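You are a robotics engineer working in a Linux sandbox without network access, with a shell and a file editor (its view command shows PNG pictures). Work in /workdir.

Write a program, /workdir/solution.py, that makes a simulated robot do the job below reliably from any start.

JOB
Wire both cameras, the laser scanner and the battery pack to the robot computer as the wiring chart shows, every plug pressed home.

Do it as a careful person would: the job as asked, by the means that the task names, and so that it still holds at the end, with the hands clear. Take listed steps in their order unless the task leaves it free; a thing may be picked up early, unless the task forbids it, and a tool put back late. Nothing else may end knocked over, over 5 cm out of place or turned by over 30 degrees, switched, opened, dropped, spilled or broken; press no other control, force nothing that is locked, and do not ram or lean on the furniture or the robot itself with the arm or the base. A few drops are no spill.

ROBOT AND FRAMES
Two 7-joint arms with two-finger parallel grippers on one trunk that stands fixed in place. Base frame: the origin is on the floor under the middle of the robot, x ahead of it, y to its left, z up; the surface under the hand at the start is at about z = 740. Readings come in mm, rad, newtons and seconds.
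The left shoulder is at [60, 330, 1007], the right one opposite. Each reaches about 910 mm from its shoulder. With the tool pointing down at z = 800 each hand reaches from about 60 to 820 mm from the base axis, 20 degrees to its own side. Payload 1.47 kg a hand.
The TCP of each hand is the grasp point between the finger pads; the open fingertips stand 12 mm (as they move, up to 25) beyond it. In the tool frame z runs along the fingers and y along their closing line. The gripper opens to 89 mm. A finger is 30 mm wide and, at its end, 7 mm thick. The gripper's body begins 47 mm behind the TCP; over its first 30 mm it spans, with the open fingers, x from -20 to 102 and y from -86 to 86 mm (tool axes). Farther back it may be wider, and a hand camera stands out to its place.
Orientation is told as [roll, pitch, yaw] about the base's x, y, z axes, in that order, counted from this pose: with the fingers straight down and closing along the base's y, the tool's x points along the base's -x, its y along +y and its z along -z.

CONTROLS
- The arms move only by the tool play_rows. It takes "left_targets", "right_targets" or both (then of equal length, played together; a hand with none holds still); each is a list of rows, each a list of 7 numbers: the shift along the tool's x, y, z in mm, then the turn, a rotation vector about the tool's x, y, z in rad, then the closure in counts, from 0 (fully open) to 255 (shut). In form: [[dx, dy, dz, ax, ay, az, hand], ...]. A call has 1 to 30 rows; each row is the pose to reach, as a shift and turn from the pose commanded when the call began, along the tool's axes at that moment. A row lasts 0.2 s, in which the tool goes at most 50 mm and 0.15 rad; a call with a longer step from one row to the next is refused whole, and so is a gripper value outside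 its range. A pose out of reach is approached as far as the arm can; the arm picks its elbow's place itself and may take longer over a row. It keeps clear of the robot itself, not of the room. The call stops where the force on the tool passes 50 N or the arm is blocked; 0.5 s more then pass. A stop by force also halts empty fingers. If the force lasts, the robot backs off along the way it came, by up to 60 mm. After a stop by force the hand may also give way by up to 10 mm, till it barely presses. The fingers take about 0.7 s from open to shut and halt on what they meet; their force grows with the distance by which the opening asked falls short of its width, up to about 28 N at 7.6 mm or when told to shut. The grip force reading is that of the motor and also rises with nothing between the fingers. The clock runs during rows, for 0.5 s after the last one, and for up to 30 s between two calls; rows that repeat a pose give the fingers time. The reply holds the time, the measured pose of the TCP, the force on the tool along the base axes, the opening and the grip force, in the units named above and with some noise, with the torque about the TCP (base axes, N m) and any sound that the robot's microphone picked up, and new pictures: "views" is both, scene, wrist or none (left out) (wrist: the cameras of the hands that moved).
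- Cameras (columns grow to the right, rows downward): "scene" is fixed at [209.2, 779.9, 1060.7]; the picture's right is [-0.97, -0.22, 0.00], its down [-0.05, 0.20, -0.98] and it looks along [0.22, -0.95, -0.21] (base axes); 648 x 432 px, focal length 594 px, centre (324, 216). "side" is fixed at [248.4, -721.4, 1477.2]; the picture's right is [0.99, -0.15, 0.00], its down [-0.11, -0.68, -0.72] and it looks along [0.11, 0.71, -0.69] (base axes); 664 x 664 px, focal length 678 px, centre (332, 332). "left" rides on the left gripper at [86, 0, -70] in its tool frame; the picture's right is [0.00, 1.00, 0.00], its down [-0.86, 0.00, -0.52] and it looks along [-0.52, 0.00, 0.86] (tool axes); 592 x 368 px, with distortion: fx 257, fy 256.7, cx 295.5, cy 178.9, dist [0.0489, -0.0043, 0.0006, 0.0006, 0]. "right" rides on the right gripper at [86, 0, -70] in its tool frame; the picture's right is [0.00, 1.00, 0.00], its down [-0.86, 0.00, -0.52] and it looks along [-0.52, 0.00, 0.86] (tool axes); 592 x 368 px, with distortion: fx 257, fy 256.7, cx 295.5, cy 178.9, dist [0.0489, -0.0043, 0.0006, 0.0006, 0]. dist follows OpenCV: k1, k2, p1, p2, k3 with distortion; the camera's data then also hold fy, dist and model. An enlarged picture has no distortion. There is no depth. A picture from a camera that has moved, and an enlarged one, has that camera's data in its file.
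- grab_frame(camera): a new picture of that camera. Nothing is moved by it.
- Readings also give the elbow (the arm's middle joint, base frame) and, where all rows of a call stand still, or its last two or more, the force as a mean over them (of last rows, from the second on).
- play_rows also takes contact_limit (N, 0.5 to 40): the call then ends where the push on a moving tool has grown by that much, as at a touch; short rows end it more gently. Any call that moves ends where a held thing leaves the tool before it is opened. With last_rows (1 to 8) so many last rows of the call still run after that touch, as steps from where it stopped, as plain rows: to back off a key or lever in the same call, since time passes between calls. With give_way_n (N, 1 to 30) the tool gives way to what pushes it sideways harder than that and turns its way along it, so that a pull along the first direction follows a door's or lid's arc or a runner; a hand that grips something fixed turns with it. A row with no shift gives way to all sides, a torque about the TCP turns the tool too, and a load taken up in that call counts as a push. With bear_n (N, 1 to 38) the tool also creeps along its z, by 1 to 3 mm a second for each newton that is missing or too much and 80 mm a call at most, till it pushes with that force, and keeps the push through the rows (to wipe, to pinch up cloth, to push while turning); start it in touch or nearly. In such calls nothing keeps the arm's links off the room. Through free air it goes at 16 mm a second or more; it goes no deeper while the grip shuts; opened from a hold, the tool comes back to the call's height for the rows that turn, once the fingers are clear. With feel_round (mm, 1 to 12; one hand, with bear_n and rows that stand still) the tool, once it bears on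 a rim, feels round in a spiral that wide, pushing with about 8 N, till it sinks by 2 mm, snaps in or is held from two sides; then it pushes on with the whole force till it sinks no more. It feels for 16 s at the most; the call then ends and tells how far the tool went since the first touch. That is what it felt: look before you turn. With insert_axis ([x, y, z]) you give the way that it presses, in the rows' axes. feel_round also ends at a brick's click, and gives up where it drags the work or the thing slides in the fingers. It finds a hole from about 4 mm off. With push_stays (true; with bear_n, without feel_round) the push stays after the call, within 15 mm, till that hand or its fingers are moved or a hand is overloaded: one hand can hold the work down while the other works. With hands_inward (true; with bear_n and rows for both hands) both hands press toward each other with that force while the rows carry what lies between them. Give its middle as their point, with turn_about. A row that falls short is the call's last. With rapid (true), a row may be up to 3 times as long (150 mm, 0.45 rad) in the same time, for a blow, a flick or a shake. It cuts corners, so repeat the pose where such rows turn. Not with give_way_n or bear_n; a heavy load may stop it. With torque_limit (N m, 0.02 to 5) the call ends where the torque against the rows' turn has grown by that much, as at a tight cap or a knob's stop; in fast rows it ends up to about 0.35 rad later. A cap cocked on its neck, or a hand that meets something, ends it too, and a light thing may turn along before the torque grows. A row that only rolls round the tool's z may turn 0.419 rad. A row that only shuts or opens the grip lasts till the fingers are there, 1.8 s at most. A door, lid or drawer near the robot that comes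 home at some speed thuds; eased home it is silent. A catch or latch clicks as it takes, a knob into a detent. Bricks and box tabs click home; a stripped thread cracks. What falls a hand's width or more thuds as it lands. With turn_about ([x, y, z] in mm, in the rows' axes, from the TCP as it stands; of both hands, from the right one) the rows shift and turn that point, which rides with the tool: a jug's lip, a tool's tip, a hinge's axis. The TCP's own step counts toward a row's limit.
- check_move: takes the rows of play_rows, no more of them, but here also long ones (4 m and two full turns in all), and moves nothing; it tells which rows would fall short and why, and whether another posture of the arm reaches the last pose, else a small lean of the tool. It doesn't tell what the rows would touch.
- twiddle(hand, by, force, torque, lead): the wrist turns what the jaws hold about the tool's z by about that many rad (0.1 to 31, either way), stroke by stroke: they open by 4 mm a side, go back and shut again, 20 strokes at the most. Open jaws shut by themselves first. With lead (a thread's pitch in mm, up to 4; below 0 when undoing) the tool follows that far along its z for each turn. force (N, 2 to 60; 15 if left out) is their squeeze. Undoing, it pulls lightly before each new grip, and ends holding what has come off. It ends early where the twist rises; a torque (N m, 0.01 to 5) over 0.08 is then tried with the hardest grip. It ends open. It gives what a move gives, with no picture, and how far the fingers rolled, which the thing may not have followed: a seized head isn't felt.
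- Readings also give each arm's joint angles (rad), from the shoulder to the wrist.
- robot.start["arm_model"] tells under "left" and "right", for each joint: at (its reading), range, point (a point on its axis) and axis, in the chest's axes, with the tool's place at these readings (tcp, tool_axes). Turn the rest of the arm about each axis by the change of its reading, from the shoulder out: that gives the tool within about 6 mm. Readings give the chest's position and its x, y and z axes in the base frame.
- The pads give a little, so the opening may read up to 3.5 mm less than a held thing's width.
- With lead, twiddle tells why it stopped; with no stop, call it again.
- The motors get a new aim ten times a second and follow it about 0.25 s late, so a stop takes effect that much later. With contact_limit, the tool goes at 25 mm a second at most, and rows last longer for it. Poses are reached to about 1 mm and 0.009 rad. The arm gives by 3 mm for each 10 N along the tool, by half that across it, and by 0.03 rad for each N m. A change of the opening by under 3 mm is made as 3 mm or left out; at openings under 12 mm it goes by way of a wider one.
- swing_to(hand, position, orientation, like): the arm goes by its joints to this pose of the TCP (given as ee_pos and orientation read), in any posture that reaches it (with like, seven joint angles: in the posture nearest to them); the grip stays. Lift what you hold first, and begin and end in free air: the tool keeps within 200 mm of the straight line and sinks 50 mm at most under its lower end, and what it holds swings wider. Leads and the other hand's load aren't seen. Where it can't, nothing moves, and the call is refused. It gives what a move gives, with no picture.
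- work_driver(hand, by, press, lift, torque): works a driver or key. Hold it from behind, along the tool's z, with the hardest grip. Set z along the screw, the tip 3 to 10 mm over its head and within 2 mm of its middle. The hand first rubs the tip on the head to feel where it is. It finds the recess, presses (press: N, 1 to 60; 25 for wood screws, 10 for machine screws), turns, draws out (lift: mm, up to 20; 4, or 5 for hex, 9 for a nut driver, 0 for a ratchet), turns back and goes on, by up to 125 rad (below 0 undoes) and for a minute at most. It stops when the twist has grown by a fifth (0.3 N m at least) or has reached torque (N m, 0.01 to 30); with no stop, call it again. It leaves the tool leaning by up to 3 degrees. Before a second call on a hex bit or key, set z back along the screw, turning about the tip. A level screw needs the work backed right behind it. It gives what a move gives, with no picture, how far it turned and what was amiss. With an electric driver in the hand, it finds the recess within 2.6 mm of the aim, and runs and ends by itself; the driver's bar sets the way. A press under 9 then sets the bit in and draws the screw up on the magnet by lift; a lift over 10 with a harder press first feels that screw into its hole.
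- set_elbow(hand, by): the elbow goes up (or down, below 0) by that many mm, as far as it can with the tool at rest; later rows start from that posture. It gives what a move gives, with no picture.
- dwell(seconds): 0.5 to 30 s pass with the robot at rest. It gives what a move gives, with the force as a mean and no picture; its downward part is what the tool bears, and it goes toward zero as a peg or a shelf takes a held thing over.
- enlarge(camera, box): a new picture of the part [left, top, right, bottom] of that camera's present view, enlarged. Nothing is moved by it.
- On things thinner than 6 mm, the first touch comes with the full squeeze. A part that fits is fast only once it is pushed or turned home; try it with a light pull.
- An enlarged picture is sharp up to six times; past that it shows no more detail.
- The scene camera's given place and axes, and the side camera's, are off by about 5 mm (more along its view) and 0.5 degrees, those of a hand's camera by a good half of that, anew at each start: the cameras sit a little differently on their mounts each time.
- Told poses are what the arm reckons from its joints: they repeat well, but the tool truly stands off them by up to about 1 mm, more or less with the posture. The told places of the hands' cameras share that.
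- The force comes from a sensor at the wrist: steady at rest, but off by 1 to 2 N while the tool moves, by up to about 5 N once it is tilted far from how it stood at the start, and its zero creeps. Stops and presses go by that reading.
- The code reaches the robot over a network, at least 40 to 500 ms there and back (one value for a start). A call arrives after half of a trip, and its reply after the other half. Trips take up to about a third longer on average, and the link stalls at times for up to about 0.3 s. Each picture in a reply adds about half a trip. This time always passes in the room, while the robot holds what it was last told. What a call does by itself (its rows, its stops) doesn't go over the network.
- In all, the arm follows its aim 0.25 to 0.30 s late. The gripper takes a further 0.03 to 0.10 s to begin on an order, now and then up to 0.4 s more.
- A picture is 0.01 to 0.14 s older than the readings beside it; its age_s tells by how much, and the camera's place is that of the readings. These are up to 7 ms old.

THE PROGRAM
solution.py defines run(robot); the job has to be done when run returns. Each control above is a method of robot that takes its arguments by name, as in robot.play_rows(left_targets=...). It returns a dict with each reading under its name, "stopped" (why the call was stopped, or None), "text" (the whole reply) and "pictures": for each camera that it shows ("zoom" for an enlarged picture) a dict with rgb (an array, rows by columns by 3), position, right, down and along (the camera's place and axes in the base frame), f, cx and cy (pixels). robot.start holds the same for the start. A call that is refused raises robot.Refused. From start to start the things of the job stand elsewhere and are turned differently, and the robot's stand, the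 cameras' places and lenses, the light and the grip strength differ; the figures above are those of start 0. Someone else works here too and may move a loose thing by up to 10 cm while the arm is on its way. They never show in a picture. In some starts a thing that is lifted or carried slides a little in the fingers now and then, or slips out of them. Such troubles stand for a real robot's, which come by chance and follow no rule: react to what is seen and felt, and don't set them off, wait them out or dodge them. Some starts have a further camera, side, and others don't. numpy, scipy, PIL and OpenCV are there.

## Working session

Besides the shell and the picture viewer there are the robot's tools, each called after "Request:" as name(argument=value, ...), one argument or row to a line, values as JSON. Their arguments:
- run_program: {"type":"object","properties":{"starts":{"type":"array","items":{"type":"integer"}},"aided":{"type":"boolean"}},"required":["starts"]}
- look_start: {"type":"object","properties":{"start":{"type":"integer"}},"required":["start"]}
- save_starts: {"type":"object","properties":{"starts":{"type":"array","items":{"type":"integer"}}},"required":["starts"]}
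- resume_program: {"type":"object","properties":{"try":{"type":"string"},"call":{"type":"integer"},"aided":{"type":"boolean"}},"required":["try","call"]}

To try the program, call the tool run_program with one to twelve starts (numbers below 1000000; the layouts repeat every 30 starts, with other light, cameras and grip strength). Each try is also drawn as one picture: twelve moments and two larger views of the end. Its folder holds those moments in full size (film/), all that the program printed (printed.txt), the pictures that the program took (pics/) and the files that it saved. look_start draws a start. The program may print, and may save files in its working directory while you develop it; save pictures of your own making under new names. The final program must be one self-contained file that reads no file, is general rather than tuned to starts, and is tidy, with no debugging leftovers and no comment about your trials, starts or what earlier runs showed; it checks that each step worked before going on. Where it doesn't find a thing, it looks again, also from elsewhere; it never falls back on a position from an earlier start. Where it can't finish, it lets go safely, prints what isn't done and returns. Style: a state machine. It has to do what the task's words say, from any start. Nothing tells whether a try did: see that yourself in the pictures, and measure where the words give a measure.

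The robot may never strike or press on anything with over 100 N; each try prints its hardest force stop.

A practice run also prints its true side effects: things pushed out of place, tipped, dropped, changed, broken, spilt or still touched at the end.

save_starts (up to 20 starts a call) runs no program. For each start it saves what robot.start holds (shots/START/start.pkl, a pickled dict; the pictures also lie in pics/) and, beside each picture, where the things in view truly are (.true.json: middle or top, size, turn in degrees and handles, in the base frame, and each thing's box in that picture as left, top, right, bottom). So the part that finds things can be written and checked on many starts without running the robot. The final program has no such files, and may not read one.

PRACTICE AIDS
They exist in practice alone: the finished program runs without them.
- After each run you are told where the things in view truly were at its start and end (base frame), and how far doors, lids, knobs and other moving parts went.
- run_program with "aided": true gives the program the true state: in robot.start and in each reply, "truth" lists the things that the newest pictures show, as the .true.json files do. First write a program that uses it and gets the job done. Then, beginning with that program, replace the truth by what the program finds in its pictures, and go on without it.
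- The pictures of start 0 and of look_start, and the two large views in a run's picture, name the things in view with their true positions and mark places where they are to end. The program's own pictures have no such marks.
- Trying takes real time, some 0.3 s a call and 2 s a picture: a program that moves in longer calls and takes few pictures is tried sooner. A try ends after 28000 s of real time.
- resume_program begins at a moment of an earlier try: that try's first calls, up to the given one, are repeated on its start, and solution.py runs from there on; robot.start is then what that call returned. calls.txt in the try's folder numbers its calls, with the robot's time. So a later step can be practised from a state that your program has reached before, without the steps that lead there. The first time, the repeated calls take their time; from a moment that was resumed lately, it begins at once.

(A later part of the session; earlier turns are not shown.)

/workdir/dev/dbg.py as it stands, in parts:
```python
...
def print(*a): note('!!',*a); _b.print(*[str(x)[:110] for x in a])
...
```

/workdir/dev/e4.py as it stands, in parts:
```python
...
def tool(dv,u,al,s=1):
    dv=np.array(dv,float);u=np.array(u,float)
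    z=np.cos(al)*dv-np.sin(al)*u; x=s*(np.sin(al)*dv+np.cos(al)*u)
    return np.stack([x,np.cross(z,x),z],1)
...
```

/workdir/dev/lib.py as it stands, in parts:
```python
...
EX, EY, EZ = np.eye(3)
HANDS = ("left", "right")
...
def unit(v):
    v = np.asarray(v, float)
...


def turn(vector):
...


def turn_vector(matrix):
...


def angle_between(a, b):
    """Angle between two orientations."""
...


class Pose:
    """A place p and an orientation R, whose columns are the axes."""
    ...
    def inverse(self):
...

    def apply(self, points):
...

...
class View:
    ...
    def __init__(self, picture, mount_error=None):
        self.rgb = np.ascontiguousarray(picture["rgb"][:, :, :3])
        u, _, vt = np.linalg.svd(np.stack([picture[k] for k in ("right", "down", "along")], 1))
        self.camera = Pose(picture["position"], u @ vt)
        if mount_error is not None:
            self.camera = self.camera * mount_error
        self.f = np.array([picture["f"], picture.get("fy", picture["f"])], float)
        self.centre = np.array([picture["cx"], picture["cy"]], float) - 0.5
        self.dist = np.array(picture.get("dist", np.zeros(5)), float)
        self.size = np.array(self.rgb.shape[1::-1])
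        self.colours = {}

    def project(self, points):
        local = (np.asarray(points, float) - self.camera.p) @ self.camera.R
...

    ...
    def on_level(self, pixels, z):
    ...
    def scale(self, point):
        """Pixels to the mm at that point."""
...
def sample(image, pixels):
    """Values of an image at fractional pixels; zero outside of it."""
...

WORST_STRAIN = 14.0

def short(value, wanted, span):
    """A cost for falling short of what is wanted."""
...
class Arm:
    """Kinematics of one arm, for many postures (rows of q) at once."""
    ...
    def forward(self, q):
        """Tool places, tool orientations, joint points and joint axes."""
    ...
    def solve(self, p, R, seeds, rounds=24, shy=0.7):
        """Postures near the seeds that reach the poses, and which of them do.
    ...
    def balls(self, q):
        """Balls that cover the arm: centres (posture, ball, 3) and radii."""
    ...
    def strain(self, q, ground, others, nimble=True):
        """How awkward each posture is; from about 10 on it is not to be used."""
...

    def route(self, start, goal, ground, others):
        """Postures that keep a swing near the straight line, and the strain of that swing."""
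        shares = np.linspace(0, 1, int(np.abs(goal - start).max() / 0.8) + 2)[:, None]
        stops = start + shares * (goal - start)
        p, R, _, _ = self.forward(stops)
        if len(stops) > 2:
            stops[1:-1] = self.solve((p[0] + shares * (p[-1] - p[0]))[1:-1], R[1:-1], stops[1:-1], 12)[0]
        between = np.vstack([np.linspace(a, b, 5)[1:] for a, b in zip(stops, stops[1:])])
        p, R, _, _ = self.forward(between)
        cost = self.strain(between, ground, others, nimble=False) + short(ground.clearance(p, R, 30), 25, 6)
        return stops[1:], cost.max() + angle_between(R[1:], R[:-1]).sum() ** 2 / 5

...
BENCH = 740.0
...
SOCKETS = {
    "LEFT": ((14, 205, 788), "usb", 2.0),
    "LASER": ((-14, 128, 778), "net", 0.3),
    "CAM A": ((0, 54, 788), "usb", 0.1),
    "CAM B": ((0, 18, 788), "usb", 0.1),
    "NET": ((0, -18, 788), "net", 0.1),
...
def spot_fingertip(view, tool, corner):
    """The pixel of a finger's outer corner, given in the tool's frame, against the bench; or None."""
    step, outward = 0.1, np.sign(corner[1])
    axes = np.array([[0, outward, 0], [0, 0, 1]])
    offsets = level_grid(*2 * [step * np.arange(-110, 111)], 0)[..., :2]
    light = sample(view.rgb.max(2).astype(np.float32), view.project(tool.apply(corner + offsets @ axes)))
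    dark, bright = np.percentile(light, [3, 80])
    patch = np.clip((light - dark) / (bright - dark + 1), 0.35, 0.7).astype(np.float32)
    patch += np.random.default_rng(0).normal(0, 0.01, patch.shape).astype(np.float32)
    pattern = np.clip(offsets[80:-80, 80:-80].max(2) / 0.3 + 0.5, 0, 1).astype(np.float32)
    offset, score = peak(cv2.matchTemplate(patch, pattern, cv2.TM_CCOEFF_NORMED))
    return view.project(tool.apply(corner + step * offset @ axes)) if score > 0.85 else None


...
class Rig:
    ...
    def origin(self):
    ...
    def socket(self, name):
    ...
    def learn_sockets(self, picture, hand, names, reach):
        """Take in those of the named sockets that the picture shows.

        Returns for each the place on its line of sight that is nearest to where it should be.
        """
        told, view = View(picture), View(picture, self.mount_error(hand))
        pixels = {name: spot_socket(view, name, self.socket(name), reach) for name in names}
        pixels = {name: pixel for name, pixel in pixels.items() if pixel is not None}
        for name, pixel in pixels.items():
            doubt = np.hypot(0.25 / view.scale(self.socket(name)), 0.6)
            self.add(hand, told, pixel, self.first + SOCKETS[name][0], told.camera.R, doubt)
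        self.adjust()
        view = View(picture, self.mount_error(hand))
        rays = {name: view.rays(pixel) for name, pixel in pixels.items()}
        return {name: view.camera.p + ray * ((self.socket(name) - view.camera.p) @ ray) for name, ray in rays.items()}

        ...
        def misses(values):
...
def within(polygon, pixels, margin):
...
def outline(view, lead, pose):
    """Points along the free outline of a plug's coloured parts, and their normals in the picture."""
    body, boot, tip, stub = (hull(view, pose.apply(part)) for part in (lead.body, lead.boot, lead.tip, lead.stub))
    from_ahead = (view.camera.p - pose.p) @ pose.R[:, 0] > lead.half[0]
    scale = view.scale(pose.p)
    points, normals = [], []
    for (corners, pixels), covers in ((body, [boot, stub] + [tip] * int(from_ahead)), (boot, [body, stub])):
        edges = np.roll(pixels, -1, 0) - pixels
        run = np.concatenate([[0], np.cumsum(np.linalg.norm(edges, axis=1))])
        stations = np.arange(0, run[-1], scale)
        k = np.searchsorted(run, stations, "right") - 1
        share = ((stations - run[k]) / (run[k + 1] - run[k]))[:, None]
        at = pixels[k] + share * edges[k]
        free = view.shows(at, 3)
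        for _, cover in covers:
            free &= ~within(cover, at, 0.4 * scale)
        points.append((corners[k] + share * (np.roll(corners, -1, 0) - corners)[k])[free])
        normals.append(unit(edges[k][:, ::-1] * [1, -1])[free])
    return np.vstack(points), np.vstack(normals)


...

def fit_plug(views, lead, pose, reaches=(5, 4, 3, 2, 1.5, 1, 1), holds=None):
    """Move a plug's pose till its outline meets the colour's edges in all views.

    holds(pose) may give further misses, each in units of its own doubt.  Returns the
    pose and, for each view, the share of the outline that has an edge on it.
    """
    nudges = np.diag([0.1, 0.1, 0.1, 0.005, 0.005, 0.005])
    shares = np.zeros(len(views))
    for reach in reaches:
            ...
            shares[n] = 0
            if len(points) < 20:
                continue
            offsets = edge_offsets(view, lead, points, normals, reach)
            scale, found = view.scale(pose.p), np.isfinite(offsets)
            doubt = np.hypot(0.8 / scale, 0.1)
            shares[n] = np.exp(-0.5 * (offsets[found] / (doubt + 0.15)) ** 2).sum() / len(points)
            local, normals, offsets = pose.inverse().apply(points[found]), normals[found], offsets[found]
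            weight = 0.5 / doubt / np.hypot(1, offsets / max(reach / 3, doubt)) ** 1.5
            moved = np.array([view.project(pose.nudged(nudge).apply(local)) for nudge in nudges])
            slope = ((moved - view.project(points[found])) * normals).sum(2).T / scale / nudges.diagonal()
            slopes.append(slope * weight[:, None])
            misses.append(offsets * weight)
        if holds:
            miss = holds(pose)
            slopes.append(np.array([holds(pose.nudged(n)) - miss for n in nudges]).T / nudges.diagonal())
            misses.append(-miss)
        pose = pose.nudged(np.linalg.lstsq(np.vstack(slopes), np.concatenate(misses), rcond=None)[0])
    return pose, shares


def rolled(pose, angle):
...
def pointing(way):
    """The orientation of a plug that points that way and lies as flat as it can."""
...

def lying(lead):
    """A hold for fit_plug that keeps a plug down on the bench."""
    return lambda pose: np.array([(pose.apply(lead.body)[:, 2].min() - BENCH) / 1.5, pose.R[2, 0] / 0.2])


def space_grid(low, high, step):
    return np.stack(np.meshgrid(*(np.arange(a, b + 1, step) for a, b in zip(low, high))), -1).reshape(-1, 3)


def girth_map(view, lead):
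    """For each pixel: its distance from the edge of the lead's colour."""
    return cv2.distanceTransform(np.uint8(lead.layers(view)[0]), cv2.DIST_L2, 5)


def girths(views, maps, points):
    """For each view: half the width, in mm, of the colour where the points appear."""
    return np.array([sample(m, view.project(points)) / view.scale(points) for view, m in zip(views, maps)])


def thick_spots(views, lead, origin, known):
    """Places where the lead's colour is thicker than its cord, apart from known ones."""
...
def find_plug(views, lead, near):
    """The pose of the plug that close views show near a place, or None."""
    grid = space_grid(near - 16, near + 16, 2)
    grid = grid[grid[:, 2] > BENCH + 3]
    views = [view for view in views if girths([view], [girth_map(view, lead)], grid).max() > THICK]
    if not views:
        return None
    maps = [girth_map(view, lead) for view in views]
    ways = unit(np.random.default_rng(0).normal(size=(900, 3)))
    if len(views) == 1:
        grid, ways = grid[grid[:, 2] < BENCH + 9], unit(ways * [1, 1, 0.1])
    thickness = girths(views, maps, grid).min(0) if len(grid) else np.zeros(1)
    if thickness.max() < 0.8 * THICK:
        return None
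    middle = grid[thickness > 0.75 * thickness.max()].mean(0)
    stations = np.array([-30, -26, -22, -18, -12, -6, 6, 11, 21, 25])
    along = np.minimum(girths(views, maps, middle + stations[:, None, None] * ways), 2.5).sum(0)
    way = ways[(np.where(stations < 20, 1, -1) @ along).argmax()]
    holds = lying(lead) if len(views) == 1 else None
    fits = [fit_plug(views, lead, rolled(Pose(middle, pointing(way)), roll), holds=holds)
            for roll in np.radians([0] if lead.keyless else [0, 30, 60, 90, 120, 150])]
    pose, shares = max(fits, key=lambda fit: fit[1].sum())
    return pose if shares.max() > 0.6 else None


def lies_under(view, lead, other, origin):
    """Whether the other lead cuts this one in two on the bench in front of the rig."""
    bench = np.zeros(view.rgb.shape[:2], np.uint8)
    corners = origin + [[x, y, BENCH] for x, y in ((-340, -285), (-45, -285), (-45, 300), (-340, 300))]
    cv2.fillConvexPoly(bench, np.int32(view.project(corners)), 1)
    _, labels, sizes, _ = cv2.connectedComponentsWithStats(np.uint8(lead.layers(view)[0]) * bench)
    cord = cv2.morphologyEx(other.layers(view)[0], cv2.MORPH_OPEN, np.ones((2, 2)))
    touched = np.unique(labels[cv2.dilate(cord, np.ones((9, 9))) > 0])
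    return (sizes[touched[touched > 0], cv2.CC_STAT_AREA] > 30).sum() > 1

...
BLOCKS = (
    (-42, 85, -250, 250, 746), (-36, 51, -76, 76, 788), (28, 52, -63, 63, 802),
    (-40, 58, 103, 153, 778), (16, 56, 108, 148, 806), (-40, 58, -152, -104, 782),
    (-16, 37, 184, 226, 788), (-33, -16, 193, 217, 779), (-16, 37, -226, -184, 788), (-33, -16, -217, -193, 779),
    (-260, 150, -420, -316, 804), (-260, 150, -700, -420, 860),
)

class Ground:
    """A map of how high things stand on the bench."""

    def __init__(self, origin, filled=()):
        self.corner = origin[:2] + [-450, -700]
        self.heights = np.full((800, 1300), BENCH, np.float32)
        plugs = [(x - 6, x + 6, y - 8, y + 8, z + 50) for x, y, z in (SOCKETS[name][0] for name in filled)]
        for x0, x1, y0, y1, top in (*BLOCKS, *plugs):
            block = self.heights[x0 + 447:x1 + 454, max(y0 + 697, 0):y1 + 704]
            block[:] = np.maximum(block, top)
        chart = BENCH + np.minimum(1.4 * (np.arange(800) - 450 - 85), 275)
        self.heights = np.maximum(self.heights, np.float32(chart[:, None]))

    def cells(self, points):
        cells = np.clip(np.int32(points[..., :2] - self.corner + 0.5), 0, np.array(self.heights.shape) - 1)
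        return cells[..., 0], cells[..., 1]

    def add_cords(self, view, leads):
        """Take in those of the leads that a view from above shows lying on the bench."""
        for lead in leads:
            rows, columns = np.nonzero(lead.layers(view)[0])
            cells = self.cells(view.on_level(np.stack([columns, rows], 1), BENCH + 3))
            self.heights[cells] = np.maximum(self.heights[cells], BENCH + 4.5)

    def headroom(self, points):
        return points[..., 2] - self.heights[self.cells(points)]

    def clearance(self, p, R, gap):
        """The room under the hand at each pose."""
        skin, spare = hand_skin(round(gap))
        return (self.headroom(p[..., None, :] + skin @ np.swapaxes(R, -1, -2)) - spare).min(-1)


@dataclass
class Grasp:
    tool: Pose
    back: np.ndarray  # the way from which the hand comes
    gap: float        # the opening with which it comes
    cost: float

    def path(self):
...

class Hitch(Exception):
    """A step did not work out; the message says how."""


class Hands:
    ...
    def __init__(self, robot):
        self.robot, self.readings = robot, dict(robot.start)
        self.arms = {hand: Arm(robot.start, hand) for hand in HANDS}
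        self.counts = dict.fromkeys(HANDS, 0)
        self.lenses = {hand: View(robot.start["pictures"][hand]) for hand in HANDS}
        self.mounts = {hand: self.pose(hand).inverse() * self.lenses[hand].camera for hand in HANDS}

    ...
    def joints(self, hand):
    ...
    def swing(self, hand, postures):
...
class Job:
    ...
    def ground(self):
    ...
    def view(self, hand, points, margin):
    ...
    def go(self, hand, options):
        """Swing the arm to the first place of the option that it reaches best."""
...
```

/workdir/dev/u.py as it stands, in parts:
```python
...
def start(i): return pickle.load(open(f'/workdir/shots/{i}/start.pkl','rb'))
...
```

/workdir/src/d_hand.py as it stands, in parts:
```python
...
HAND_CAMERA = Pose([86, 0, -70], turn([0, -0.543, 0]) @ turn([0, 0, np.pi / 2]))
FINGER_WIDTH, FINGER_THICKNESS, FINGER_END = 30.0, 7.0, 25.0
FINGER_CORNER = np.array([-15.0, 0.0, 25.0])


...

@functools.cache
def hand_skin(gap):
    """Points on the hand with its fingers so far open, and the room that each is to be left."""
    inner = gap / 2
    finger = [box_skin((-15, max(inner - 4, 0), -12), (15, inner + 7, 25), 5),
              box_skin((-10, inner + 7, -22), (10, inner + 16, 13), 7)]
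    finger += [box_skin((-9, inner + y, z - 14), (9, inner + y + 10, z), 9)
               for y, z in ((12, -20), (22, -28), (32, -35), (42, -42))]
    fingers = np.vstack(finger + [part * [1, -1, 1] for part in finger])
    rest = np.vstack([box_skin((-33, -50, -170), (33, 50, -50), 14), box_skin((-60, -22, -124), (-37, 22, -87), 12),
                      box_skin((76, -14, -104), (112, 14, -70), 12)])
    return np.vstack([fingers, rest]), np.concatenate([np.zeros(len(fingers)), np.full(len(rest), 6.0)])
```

```bash
cd /workdir && python - <<'E'
def sub(f,a,b):
    s=open(f).read(); assert s.count(a)==1,(f,a,s.count(a)); open(f,'w').write(s.replace(a,b))
def cut(f,a,b,new):
    s=open(f).read(); i=s.index(a); j=s.index(b,i) if b else len(s); open(f,'w').write(s[:i]+new+s[j:])
sub('src/d_hand.py','''FINGER_WIDTH, FINGER_THICKNESS, FINGER_END = 30.0, 7.0, 25.0
FINGER_CORNER = np.array([-15.0, 0.0, 25.0])
''','''FINGER_WIDTH, FINGER_END = 30.0, 24.6
SHOW_GAP = 36.0
SHOWN_CORNERS = np.array([[15, 25.05, 23.2], [15, -25.05, 23.2]])  # of the fingers, at that opening
''')
sub('src/d_hand.py','''@functools.cache
def hand_skin''','''def finger_boxes(gap):
    """The corners of the two fingers' ends."""
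    return [np.array(list(itertools.product((-15, 15), (side * gap / 2, side * (gap / 2 + 7)), (-12, FINGER_END))))
            for side in (1, -1)]


@functools.cache
def hand_skin''')
sub('src/d_hand.py',"(15, inner + 7, 25), 5)","(15, inner + 7, FINGER_END), 5)")
sub('src/b_geom.py',"        self.colours = {}\n","        self.colours = {}\n        self.covers = []  # outlines of what stands in front of the plugs\n")
sub('src/e_rig.py','''    light = sample(view.rgb.max(2).astype(np.float32), view.project(tool.apply(corner + offsets @ axes)))
    dark, bright = np.percentile(light, [3, 80])
''','''    rgb = sample(view.rgb.astype(np.float32), view.project(tool.apply(corner + offsets @ axes)))
    dark, bright = np.percentile(rgb.max(2), [3, 80])
    light = np.maximum(rgb.max(2), 3 * np.ptp(rgb, axis=2))
''')
sub('src/e_rig.py',"np.hypot(0.25 / view.scale(self.socket(name)), 0.6)","np.hypot(0.25 / view.scale(self.socket(name)), 0.4)")
cut('src/c_arm.py','    def route(self','', '''    def swings(self, start, goal):
        """Rows of postures to swing through: with the joints turning evenly, and near the straight line."""
        shares = np.linspace(0, 1, int(np.abs(goal - start).max() / 0.8) + 2)[:, None]
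        even = start + shares * (goal - start)
        if len(even) == 2:
            return [even]
        p, R, _, _ = self.forward(even)
        straight = self.solve((p[0] + shares * (p[-1] - p[0]))[1:-1], R[1:-1], even[1:-1], 12)[0]
        return [even, np.vstack([start, straight, goal])]

''')
sub('src/c_arm.py',"WORST_STRAIN = 14.0","WORST_STRAIN = 20.0")
# ---- plugs
sub('src/f_plug.py','''        for _, cover in covers:
            free &= ~within(cover, at, 0.4 * scale)
''','''        for cover in [part[1] for part in covers] + view.covers:
            free &= ~within(cover, at, 0.4 * scale)
''')
sub('src/f_plug.py','''            weight = 0.5 / doubt / np.hypot(1, offsets / max(reach / 3, doubt)) ** 1.5
''','''            weight = 0.35 / doubt / np.hypot(1, offsets / max(reach / 3, doubt)) ** 1.5
''')
sub('src/f_plug.py','''            slopes.append(slope * weight[:, None])
            misses.append(offsets * weight)
''','''            rows = np.column_stack([slope, offsets]) * weight[:, None]
            rows -= np.outer(weight, weight @ rows) * even_share(weight, doubt)
            slopes.append(rows[:, :6])
            misses.append(rows[:, 6])
''')
sub('src/f_plug.py','''def fit_plug(''','''def even_share(weight, doubt):
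    """How much of an even offset all round the outline is to be put down to blur and shade."""
    total = weight @ weight + 1e-9
    return (1 - 1 / np.sqrt(1 + total * doubt ** 2)) / total


def fit_plug(''')
cut('src/f_plug.py','def lying(lead)','def space_grid','''def lying(lead):
    """A hold for fit_plug that keeps a plug down on the bench."""
    return lambda pose: np.array([(pose.apply(lead.body)[:, 2].min() - BENCH) / 1.5, pose.R[2, 0] / 0.2])


def staying(plug, place_doubts, turn_doubts):
    """A hold for fit_plug that keeps a plug near a pose; the doubts are along and about its own axes."""
    back = plug.inverse()
    return lambda pose: np.concatenate([back.apply(pose.p) / place_doubts, turn_vector(back.R @ pose.R) / turn_doubts])


def laid_flat(lead, plug):
    """The plug's pose laid exactly on the bench, or None if it does not lie on its broad side there."""
    tipped = not lead.keyless and abs(plug.R[2, 1]) > 0.2
    if tipped or abs(plug.R[2, 0]) > 0.08 or plug.p[2] > BENCH + lead.half[2] + 1.5:
        return None
    return Pose([*plug.p[:2], BENCH + lead.half[2]], pointing(unit(plug.R[:, 0] * [1, 1, 0])))


''')
cut('src/f_plug.py','    middle = grid[thickness > 0.75','def lies_under','''    middle = grid[thickness > 0.75 * thickness.max()].mean(0)
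    stations = np.array([-30, -26, -22, -18, -12, -6, 6, 11, 21, 25])
    along = np.minimum(girths(views, maps, middle + stations[:, None, None] * ways), 2.5).sum(0)
    merits = np.where(stations < 20, 1, -1) @ along
    best, level = ways[merits.argmax()], ways[(merits - 99 * (np.abs(ways[:, 2]) > 0.15)).argmax()]
    holds = lying(lead) if len(views) == 1 else None
    found = None
    for way in (best, level, -level, -best):
        for roll in np.radians([0] if lead.keyless else [0, 45, 90, 135]):
            pose, shares = fit_plug(views, lead, rolled(Pose(middle, pointing(way)), roll), holds=holds)
            if found is None or shares.sum() > found[1].sum():
                found = pose, shares
            if found[1].min() > 0.88:
                return found[0]
    return found[0] if found[1].max() > 0.8 or found[1].min() > 0.6 else None


''')
# ---- planning
cut('src/g_plan.py','class Ground:','@dataclass\nclass Stand','''class Ground:
    """A map of how high things stand on the bench."""

    def __init__(self, origin, filled=()):
        self.corner = origin[:2] + [-450, -700]
        self.heights = np.full((800, 1300), BENCH, np.float32)
        plugs = [(x - 6, x + 6, y - 8, y + 8, z + 50) for x, y, z in (SOCKETS[name][0] for name in filled)]
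        self.build(self.heights, (*BLOCKS, *plugs))
        chart = BENCH + np.minimum(1.4 * (np.arange(800) - 450 - 85), 275)
        self.heights = np.maximum(self.heights, np.float32(chart[:, None]))
        self.with_arches = self.heights.copy()
        self.build(self.with_arches, [(x0 - 6, x1 + 60, y0 - 12, y1 + 12, z + 70) for x0, x1, y0, y1, z in plugs])

    @staticmethod
    def build(heights, blocks):
        for x0, x1, y0, y1, top in blocks:
            block = heights[x0 + 447:x1 + 454, max(y0 + 697, 0):y1 + 704]
            block[:] = np.maximum(block, top)

    def cells(self, points):
        cells = np.clip(np.int32(points[..., :2] - self.corner + 0.5), 0, np.array(self.heights.shape) - 1)
        return cells[..., 0], cells[..., 1]

    def add_cords(self, view, leads):
        """Take in those of the leads that a view from above shows lying on the bench."""
        for lead in leads:
            rows, columns = np.nonzero(girth_map(view, lead) > 1)
            cells = self.cells(view.on_level(np.stack([columns, rows], 1), BENCH + 3))
            self.heights[cells] = np.maximum(self.heights[cells], BENCH + 4.5)

    def headroom(self, points, arches=False):
        return points[..., 2] - (self.with_arches if arches else self.heights)[self.cells(points)]

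    def clearance(self, p, R, gap, arches=False):
        """The room under the hand at each pose."""
        skin, spare = hand_skin(round(gap))
        return (self.headroom(p[..., None, :] + skin @ np.swapaxes(R, -1, -2), arches) - spare).min(-1)


@dataclass
class Grasp:
    tool: Pose
    back: np.ndarray  # the way from which the hand comes
    gap: float        # the opening with which it comes
    cost: float
    style: tuple

    def path(self):
        """Places of the tool: high above, looking at the plug, at the plug, and lifted."""
        look = self.tool.p + 32 * self.back
        return np.array([[*look[:2], max(look[2] + 50, TRAVEL_LEVEL)], look, self.tool.p,
                         [*self.tool.p[:2], max(look[2], CARRY_LEVEL)]])


TRAVEL_LEVEL, CARRY_LEVEL = 910.0, 850.0

# How the hand may stand to a plug: with its camera over the tip (1) or over the cord (-1),
# the angle in degrees between fingers and plug, and how much less that is liked.
STYLES = {(1, 35): 0.5, (1, 45): 0.0, (1, 55): 0.0, (1, 63): 1.0, (-1, 62): 1.0, (-1, 72): 0.0, (-1, 84): 0.5}


def span(lead, R, way):
    """How wide a plug is along a way."""
    return 11.8 if lead.keyless else 2 * np.abs(way @ R) @ lead.half


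def grasps(lead, plug, ground, styles=STYLES):
    """The ways to take a plug, the best first.

    The hand leans back over the cord and takes the plug's body with one corner of its
    fingers, so that they end behind the body's front and the plug can go home.
    """
    if lead.keyless and abs(plug.R[2, 0]) < 0.8:
        plug = Pose(plug.p, pointing(plug.R[:, 0]))
    found = []
    for quarter, style, cant in itertools.product(range(4), styles, np.radians([0, -10, 10, -20, 20, -32, 32, -45, 45])):
        frame = rolled(plug, quarter * np.pi / 2 + cant)
        if frame.R[2, 2] < -0.2 or (abs(cant) > 0.6 and not lead.keyless):
            continue
        flip, lean = style[0], np.radians(style[1])
        R = frame.R @ turn((np.pi / 2 + lean) * EY) @ turn((flip + 1) * np.pi / 2 * EZ)
        half_height = lead.half[1 if quarter % 2 else 2]
        gap = span(lead, plug.R, R[:, 1]) + 8
        ahead = lead.half[0] - 3 - FINGER_WIDTH * np.sin(lean)
        depths = np.arange(-half_height - 3, half_height - 3, 0.75)
        places = frame.apply([[ahead, 0, depth] for depth in depths]) - R @ [-flip * FINGER_WIDTH / 2, 0, FINGER_END]
        free = ground.clearance(places, R, gap) > 0.8
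        if not free.any():
            continue
        grasp = Grasp(Pose(places[free.argmax()], R), frame.R[:, 2], gap, 0, style)
        high, look, low, lifted = grasp.path()
        way = np.vstack([np.linspace(high, look, 8), np.linspace(look, low, 6), np.linspace(low, lifted, 10)])
        if ground.clearance(way, R, gap).min() < 0.5:
            continue
        side = space_grid([-lead.half[0], 0, 0.5 - half_height], [lead.half[0] - 1, 0, half_height - 1], 1)
        on_pad = grasp.tool.inverse().apply(frame.apply(side))
        area = ((np.abs(on_pad[:, 0]) < FINGER_WIDTH / 2) & (on_pad[:, 2] < FINGER_END)).sum()
        grasp.cost = STYLES[style] + short(area, 110, 26) + (cant / (0.6 if lead.keyless else 0.2)) ** 2
        grasp.cost += 0 if lead.keyless else 1.5 * (quarter % 2)
        found.append(grasp)
    return sorted(found, key=lambda grasp: grasp.cost)


def seated(lead, socket, heading=0.0):
    """The pose of a plug that is home in the socket at that place."""
    return Pose(socket + lead.half[0] * EZ, turn(heading * EZ) @ [[0, 0, -1], [0, -1, 0], [-1, 0, 0]])


@dataclass
class Entry:
    """One way to hold a plug over its socket."""
    heading: float
    tool: Pose  # with the plug home
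    cost: float

    def away(self):
        return -unit(self.tool.R[:, 2] * [1, 1, 0])

    def path(self):
        """Places of the tool: on the way in, over the socket, with the plug home, and drawn away."""
        return self.tool.p + np.array([[45, 50], [0, 45], [0, 0], [50, 20], [60, 70]]) @ [self.away(), EZ]


def entries(lead, held, socket, ground):
    """The ways to bring a plug, held so in the tool's frame, home into a socket."""
    found = []
    for heading in np.arange(0, 2 * np.pi, np.pi / (6 if lead.keyless else 1)):
        entry = Entry(heading, seated(lead, socket, heading) * held.inverse(), 0)
        path = entry.path() + 4 * EZ
        way = np.vstack([np.linspace(a, b, 5) for a, b in zip(path, path[1:])])
        room = ground.clearance(way, entry.tool.R, span(lead, held.R, EY) + 4).min()
        if room > 0 and entry.away()[0] < 0.6:
            entry.cost = short(room, 5, 3) + 2 * (1 + entry.away()[0]) ** 2
            found.append(entry)
    return sorted(found, key=lambda entry: entry.cost)[:5]


def travel(a, b):
    """A cost for the swing between each of the postures a and each of b."""
    change = np.abs(a[:, None] - b)
    return 0.25 * change.max(2) ** 2 + 0.2 * change.sum(2)


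def distinct(costs, keys, most):
    """The numbers of the cheapest few whose keys differ from each other."""
    picked = []
    for k in np.argsort(costs)[:400]:
        if len(picked) < most and np.isfinite(costs[k]) and (np.abs(keys[picked] - keys[k]).max(1) > 0.35).all():
            picked.append(k)
    return picked


@dataclass
class Plan:
    cost: float
    option: object
    postures: np.ndarray


class Planner:
    """Picks postures for one arm while the other stands still."""

    def __init__(self, hands, hand, ground):
        other = HANDS[1 - HANDS.index(hand)]
        centres, radii = hands.arms[other].balls(hands.joints(other)[None])
        self.arm, self.now, self.ground, self.others = hands.arms[hand], hands.joints(hand), ground, (centres[0], radii)
        self.hubs = hands.hubs[hand]

    def toll(self, stops, leash):
        """The cost of a swing.  With a plug in the hand, leash is a place and how far from it the tool may go."""
        between = np.vstack([np.linspace(a, b, 5)[1:] for a, b in zip(stops, stops[1:])])
        p, R, _, _ = self.arm.forward(between)
        cost = self.arm.strain(between, self.ground, self.others, nimble=False)
        cost += short(np.maximum(self.ground.clearance(p, R, 30, arches=True), -10), 25, 6)
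        turning = angle_between(R[1:], R[:-1]).sum()
        if leash is None:
            return cost.max() + turning ** 2 / 20 + 0.2 * len(stops)
        cost += short(leash[1], np.linalg.norm(p - leash[0], axis=1), 1) * 0 + short(
            leash[1] - np.linalg.norm(p - leash[0], axis=1), 0, 12)
        return cost.max() + turning ** 2 / 5 + short(max(p[0, 2], p[-1, 2]) + 20 - p[:, 2].max(), 0, 25)

    def route(self, start, goal, leash=None):
        """The cost of the best swing between two postures, and the postures after the first."""
        found = [(self.toll(stops, leash), stops[1:]) for stops in self.arm.swings(start, goal)]
        return min(found, key=lambda route: route[0])

    def detour(self, goal):
        """Like route, for the empty hand from here, by way of another posture if that is much better."""
        found = [self.route(self.now, goal)]
        for hub in self.hubs if found[0][0] > 10 else ():
            there, on = self.route(self.now, hub), self.route(hub, goal)
            found.append((max(there[0], on[0]) + 4, np.vstack([there[1], on[1]])))
        return min(found, key=lambda route: route[0])

    def postures(self, options):
        R, paths = np.array([o.tool.R for o in options]), np.array([o.path() for o in options])
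        which, first, last, cost = self.arm.postures(R, paths, self.ground, self.others, self.now)
        return which, first, last, cost + np.array([o.cost for o in options])[which]

    def plans(self, options, leash=None):
        """Plans to reach one of the options from here, the best first."""
        if not options:
            return []
        which, first, _, cost = self.postures(options)
        cost = cost + travel(self.now[None], first)[0]
        found = []
        for k in distinct(cost, first, 20):
            if len(found) < 3 or cost[k] + 1 < min(plan.cost for plan in found):
                toll, stops = self.route(self.now, first[k], leash) if leash else self.detour(first[k])
                if toll < WORST_TOLL:
                    found.append(Plan(cost[k] + toll, options[which[k]], stops))
        return sorted(found, key=lambda plan: plan.cost)

    def grasp_plans(self, lead, plug, options, socket, leash):
        """Like plans, for grasps from which the plug can go on to its socket."""
        onward = [(k, entry) for k, grasp in enumerate(options)
                  for entry in entries(lead, grasp.tool.inverse() * plug, socket, self.ground)[:3]]
        if not onward:
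            return []
        which, first, lifted, cost = self.postures(options)
        way, over, _, then = self.postures([entry for _, entry in onward])
        cost = (cost + 0.3 * travel(self.now[None], first)[0])[:, None] + then + travel(lifted, over)
        cost[which[:, None] != np.array([k for k, _ in onward])[way]] = np.inf
        found = []
        for i in distinct(cost.min(1), first, 12) if cost.size else ():
            j = cost[i].argmin()
            if len(found) < 2 or cost[i, j] + 2 < min(plan.cost for plan in found):
                carry = self.route(lifted[i], over[j], leash)[0]
                toll, stops = self.detour(first[i]) if carry < WORST_TOLL else (np.inf, None)
                if toll < WORST_TOLL:
                    found.append(Plan(cost[i, j] + 0.4 * toll + carry, options[which[i]], stops))
        return sorted(found, key=lambda plan: plan.cost)


''')
sub('src/g_plan.py','''        cost += short(leash[1], np.linalg.norm(p - leash[0], axis=1), 1) * 0 + short(
            leash[1] - np.linalg.norm(p - leash[0], axis=1), 0, 12)
''','''        cost += short(leash[1] - np.linalg.norm(p - leash[0], axis=1), 0, 12)
''')
sub('src/g_plan.py',"TRAVEL_LEVEL, CARRY_LEVEL = 910.0, 850.0\n","TRAVEL_LEVEL, CARRY_LEVEL = 910.0, 850.0\nWORST_TOLL = 25.0\n")
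sub('src/h_hands.py',"        self.counts = dict.fromkeys(HANDS, 0)\n","""        self.counts = dict.fromkeys(HANDS, 0)
        self.hubs = {hand: [self.joints(hand), *HUBS] for hand in HANDS}
""")
sub('src/h_hands.py',"class Hitch(","""# Postures with the hand high and in the clear, by way of which an arm can go round.
HUBS = np.array([[0.7, 0.0, 0.0, 1.9, 0.0, 0.8, 0.0], [0.7, 0.0, 0.0, 1.9, 1.6, 0.3, -1.6], [0.7, 0.0, 0.0, 1.9, -1.6, 0.3, 1.6]])


class Hitch(""")
E
./dev/build.sh dev/lib.py; cd dev; python - <<'E'
from u import *
exec(open('lib.py').read())
np.set_printoptions(precision=2,suppress=True,linewidth=200)
for f in (1,-1):
    l=0.7; print(turn((np.pi/2+l)*EY)@turn((f+1)*np.pi/2*EZ)-np.array([[f*np.sin(l),0,np.cos(l)],[0,-f,0],[f*np.cos(l),0,-np.sin(l)]]))
for h in HANDS:
    A=Arm(start(0),h); p,R,pt,_=A.forward(HUBS); print(h,p,R[:,:,2],pt[:,3])
E
```

```text
[[ 0.  0. -0.]
 [ 0.  0.  0.]
 [-0.  0. -0.]]
[[-0.  0. -0.]
 [ 0.  0.  0.]
 [ 0.  0. -0.]]
left [[ 500.49  -40.83 1071.84]
 [ 553.98  -86.25 1179.06]
 [ 554.38  -85.76 1179.07]] [[ 0.33 -0.28 -0.9 ]
 [ 0.5  -0.81 -0.3 ]
 [ 0.88 -0.36 -0.3 ]] [[  99.96  296.18 1299.93]
 [  99.96  296.18 1299.93]
 [  99.96  296.18 1299.93]]
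right [[ 500.32   41.21 1071.95]
 [ 553.69   86.64 1179.05]
 [ 554.09   86.24 1179.13]] [[ 0.33  0.28 -0.9 ]
 [ 0.5   0.81 -0.3 ]
 [ 0.88  0.36 -0.3 ]] [[ 100.2  -296.18 1299.94]
 [ 100.2  -296.18 1299.94]
 [ 100.2  -296.18 1299.94]]
```

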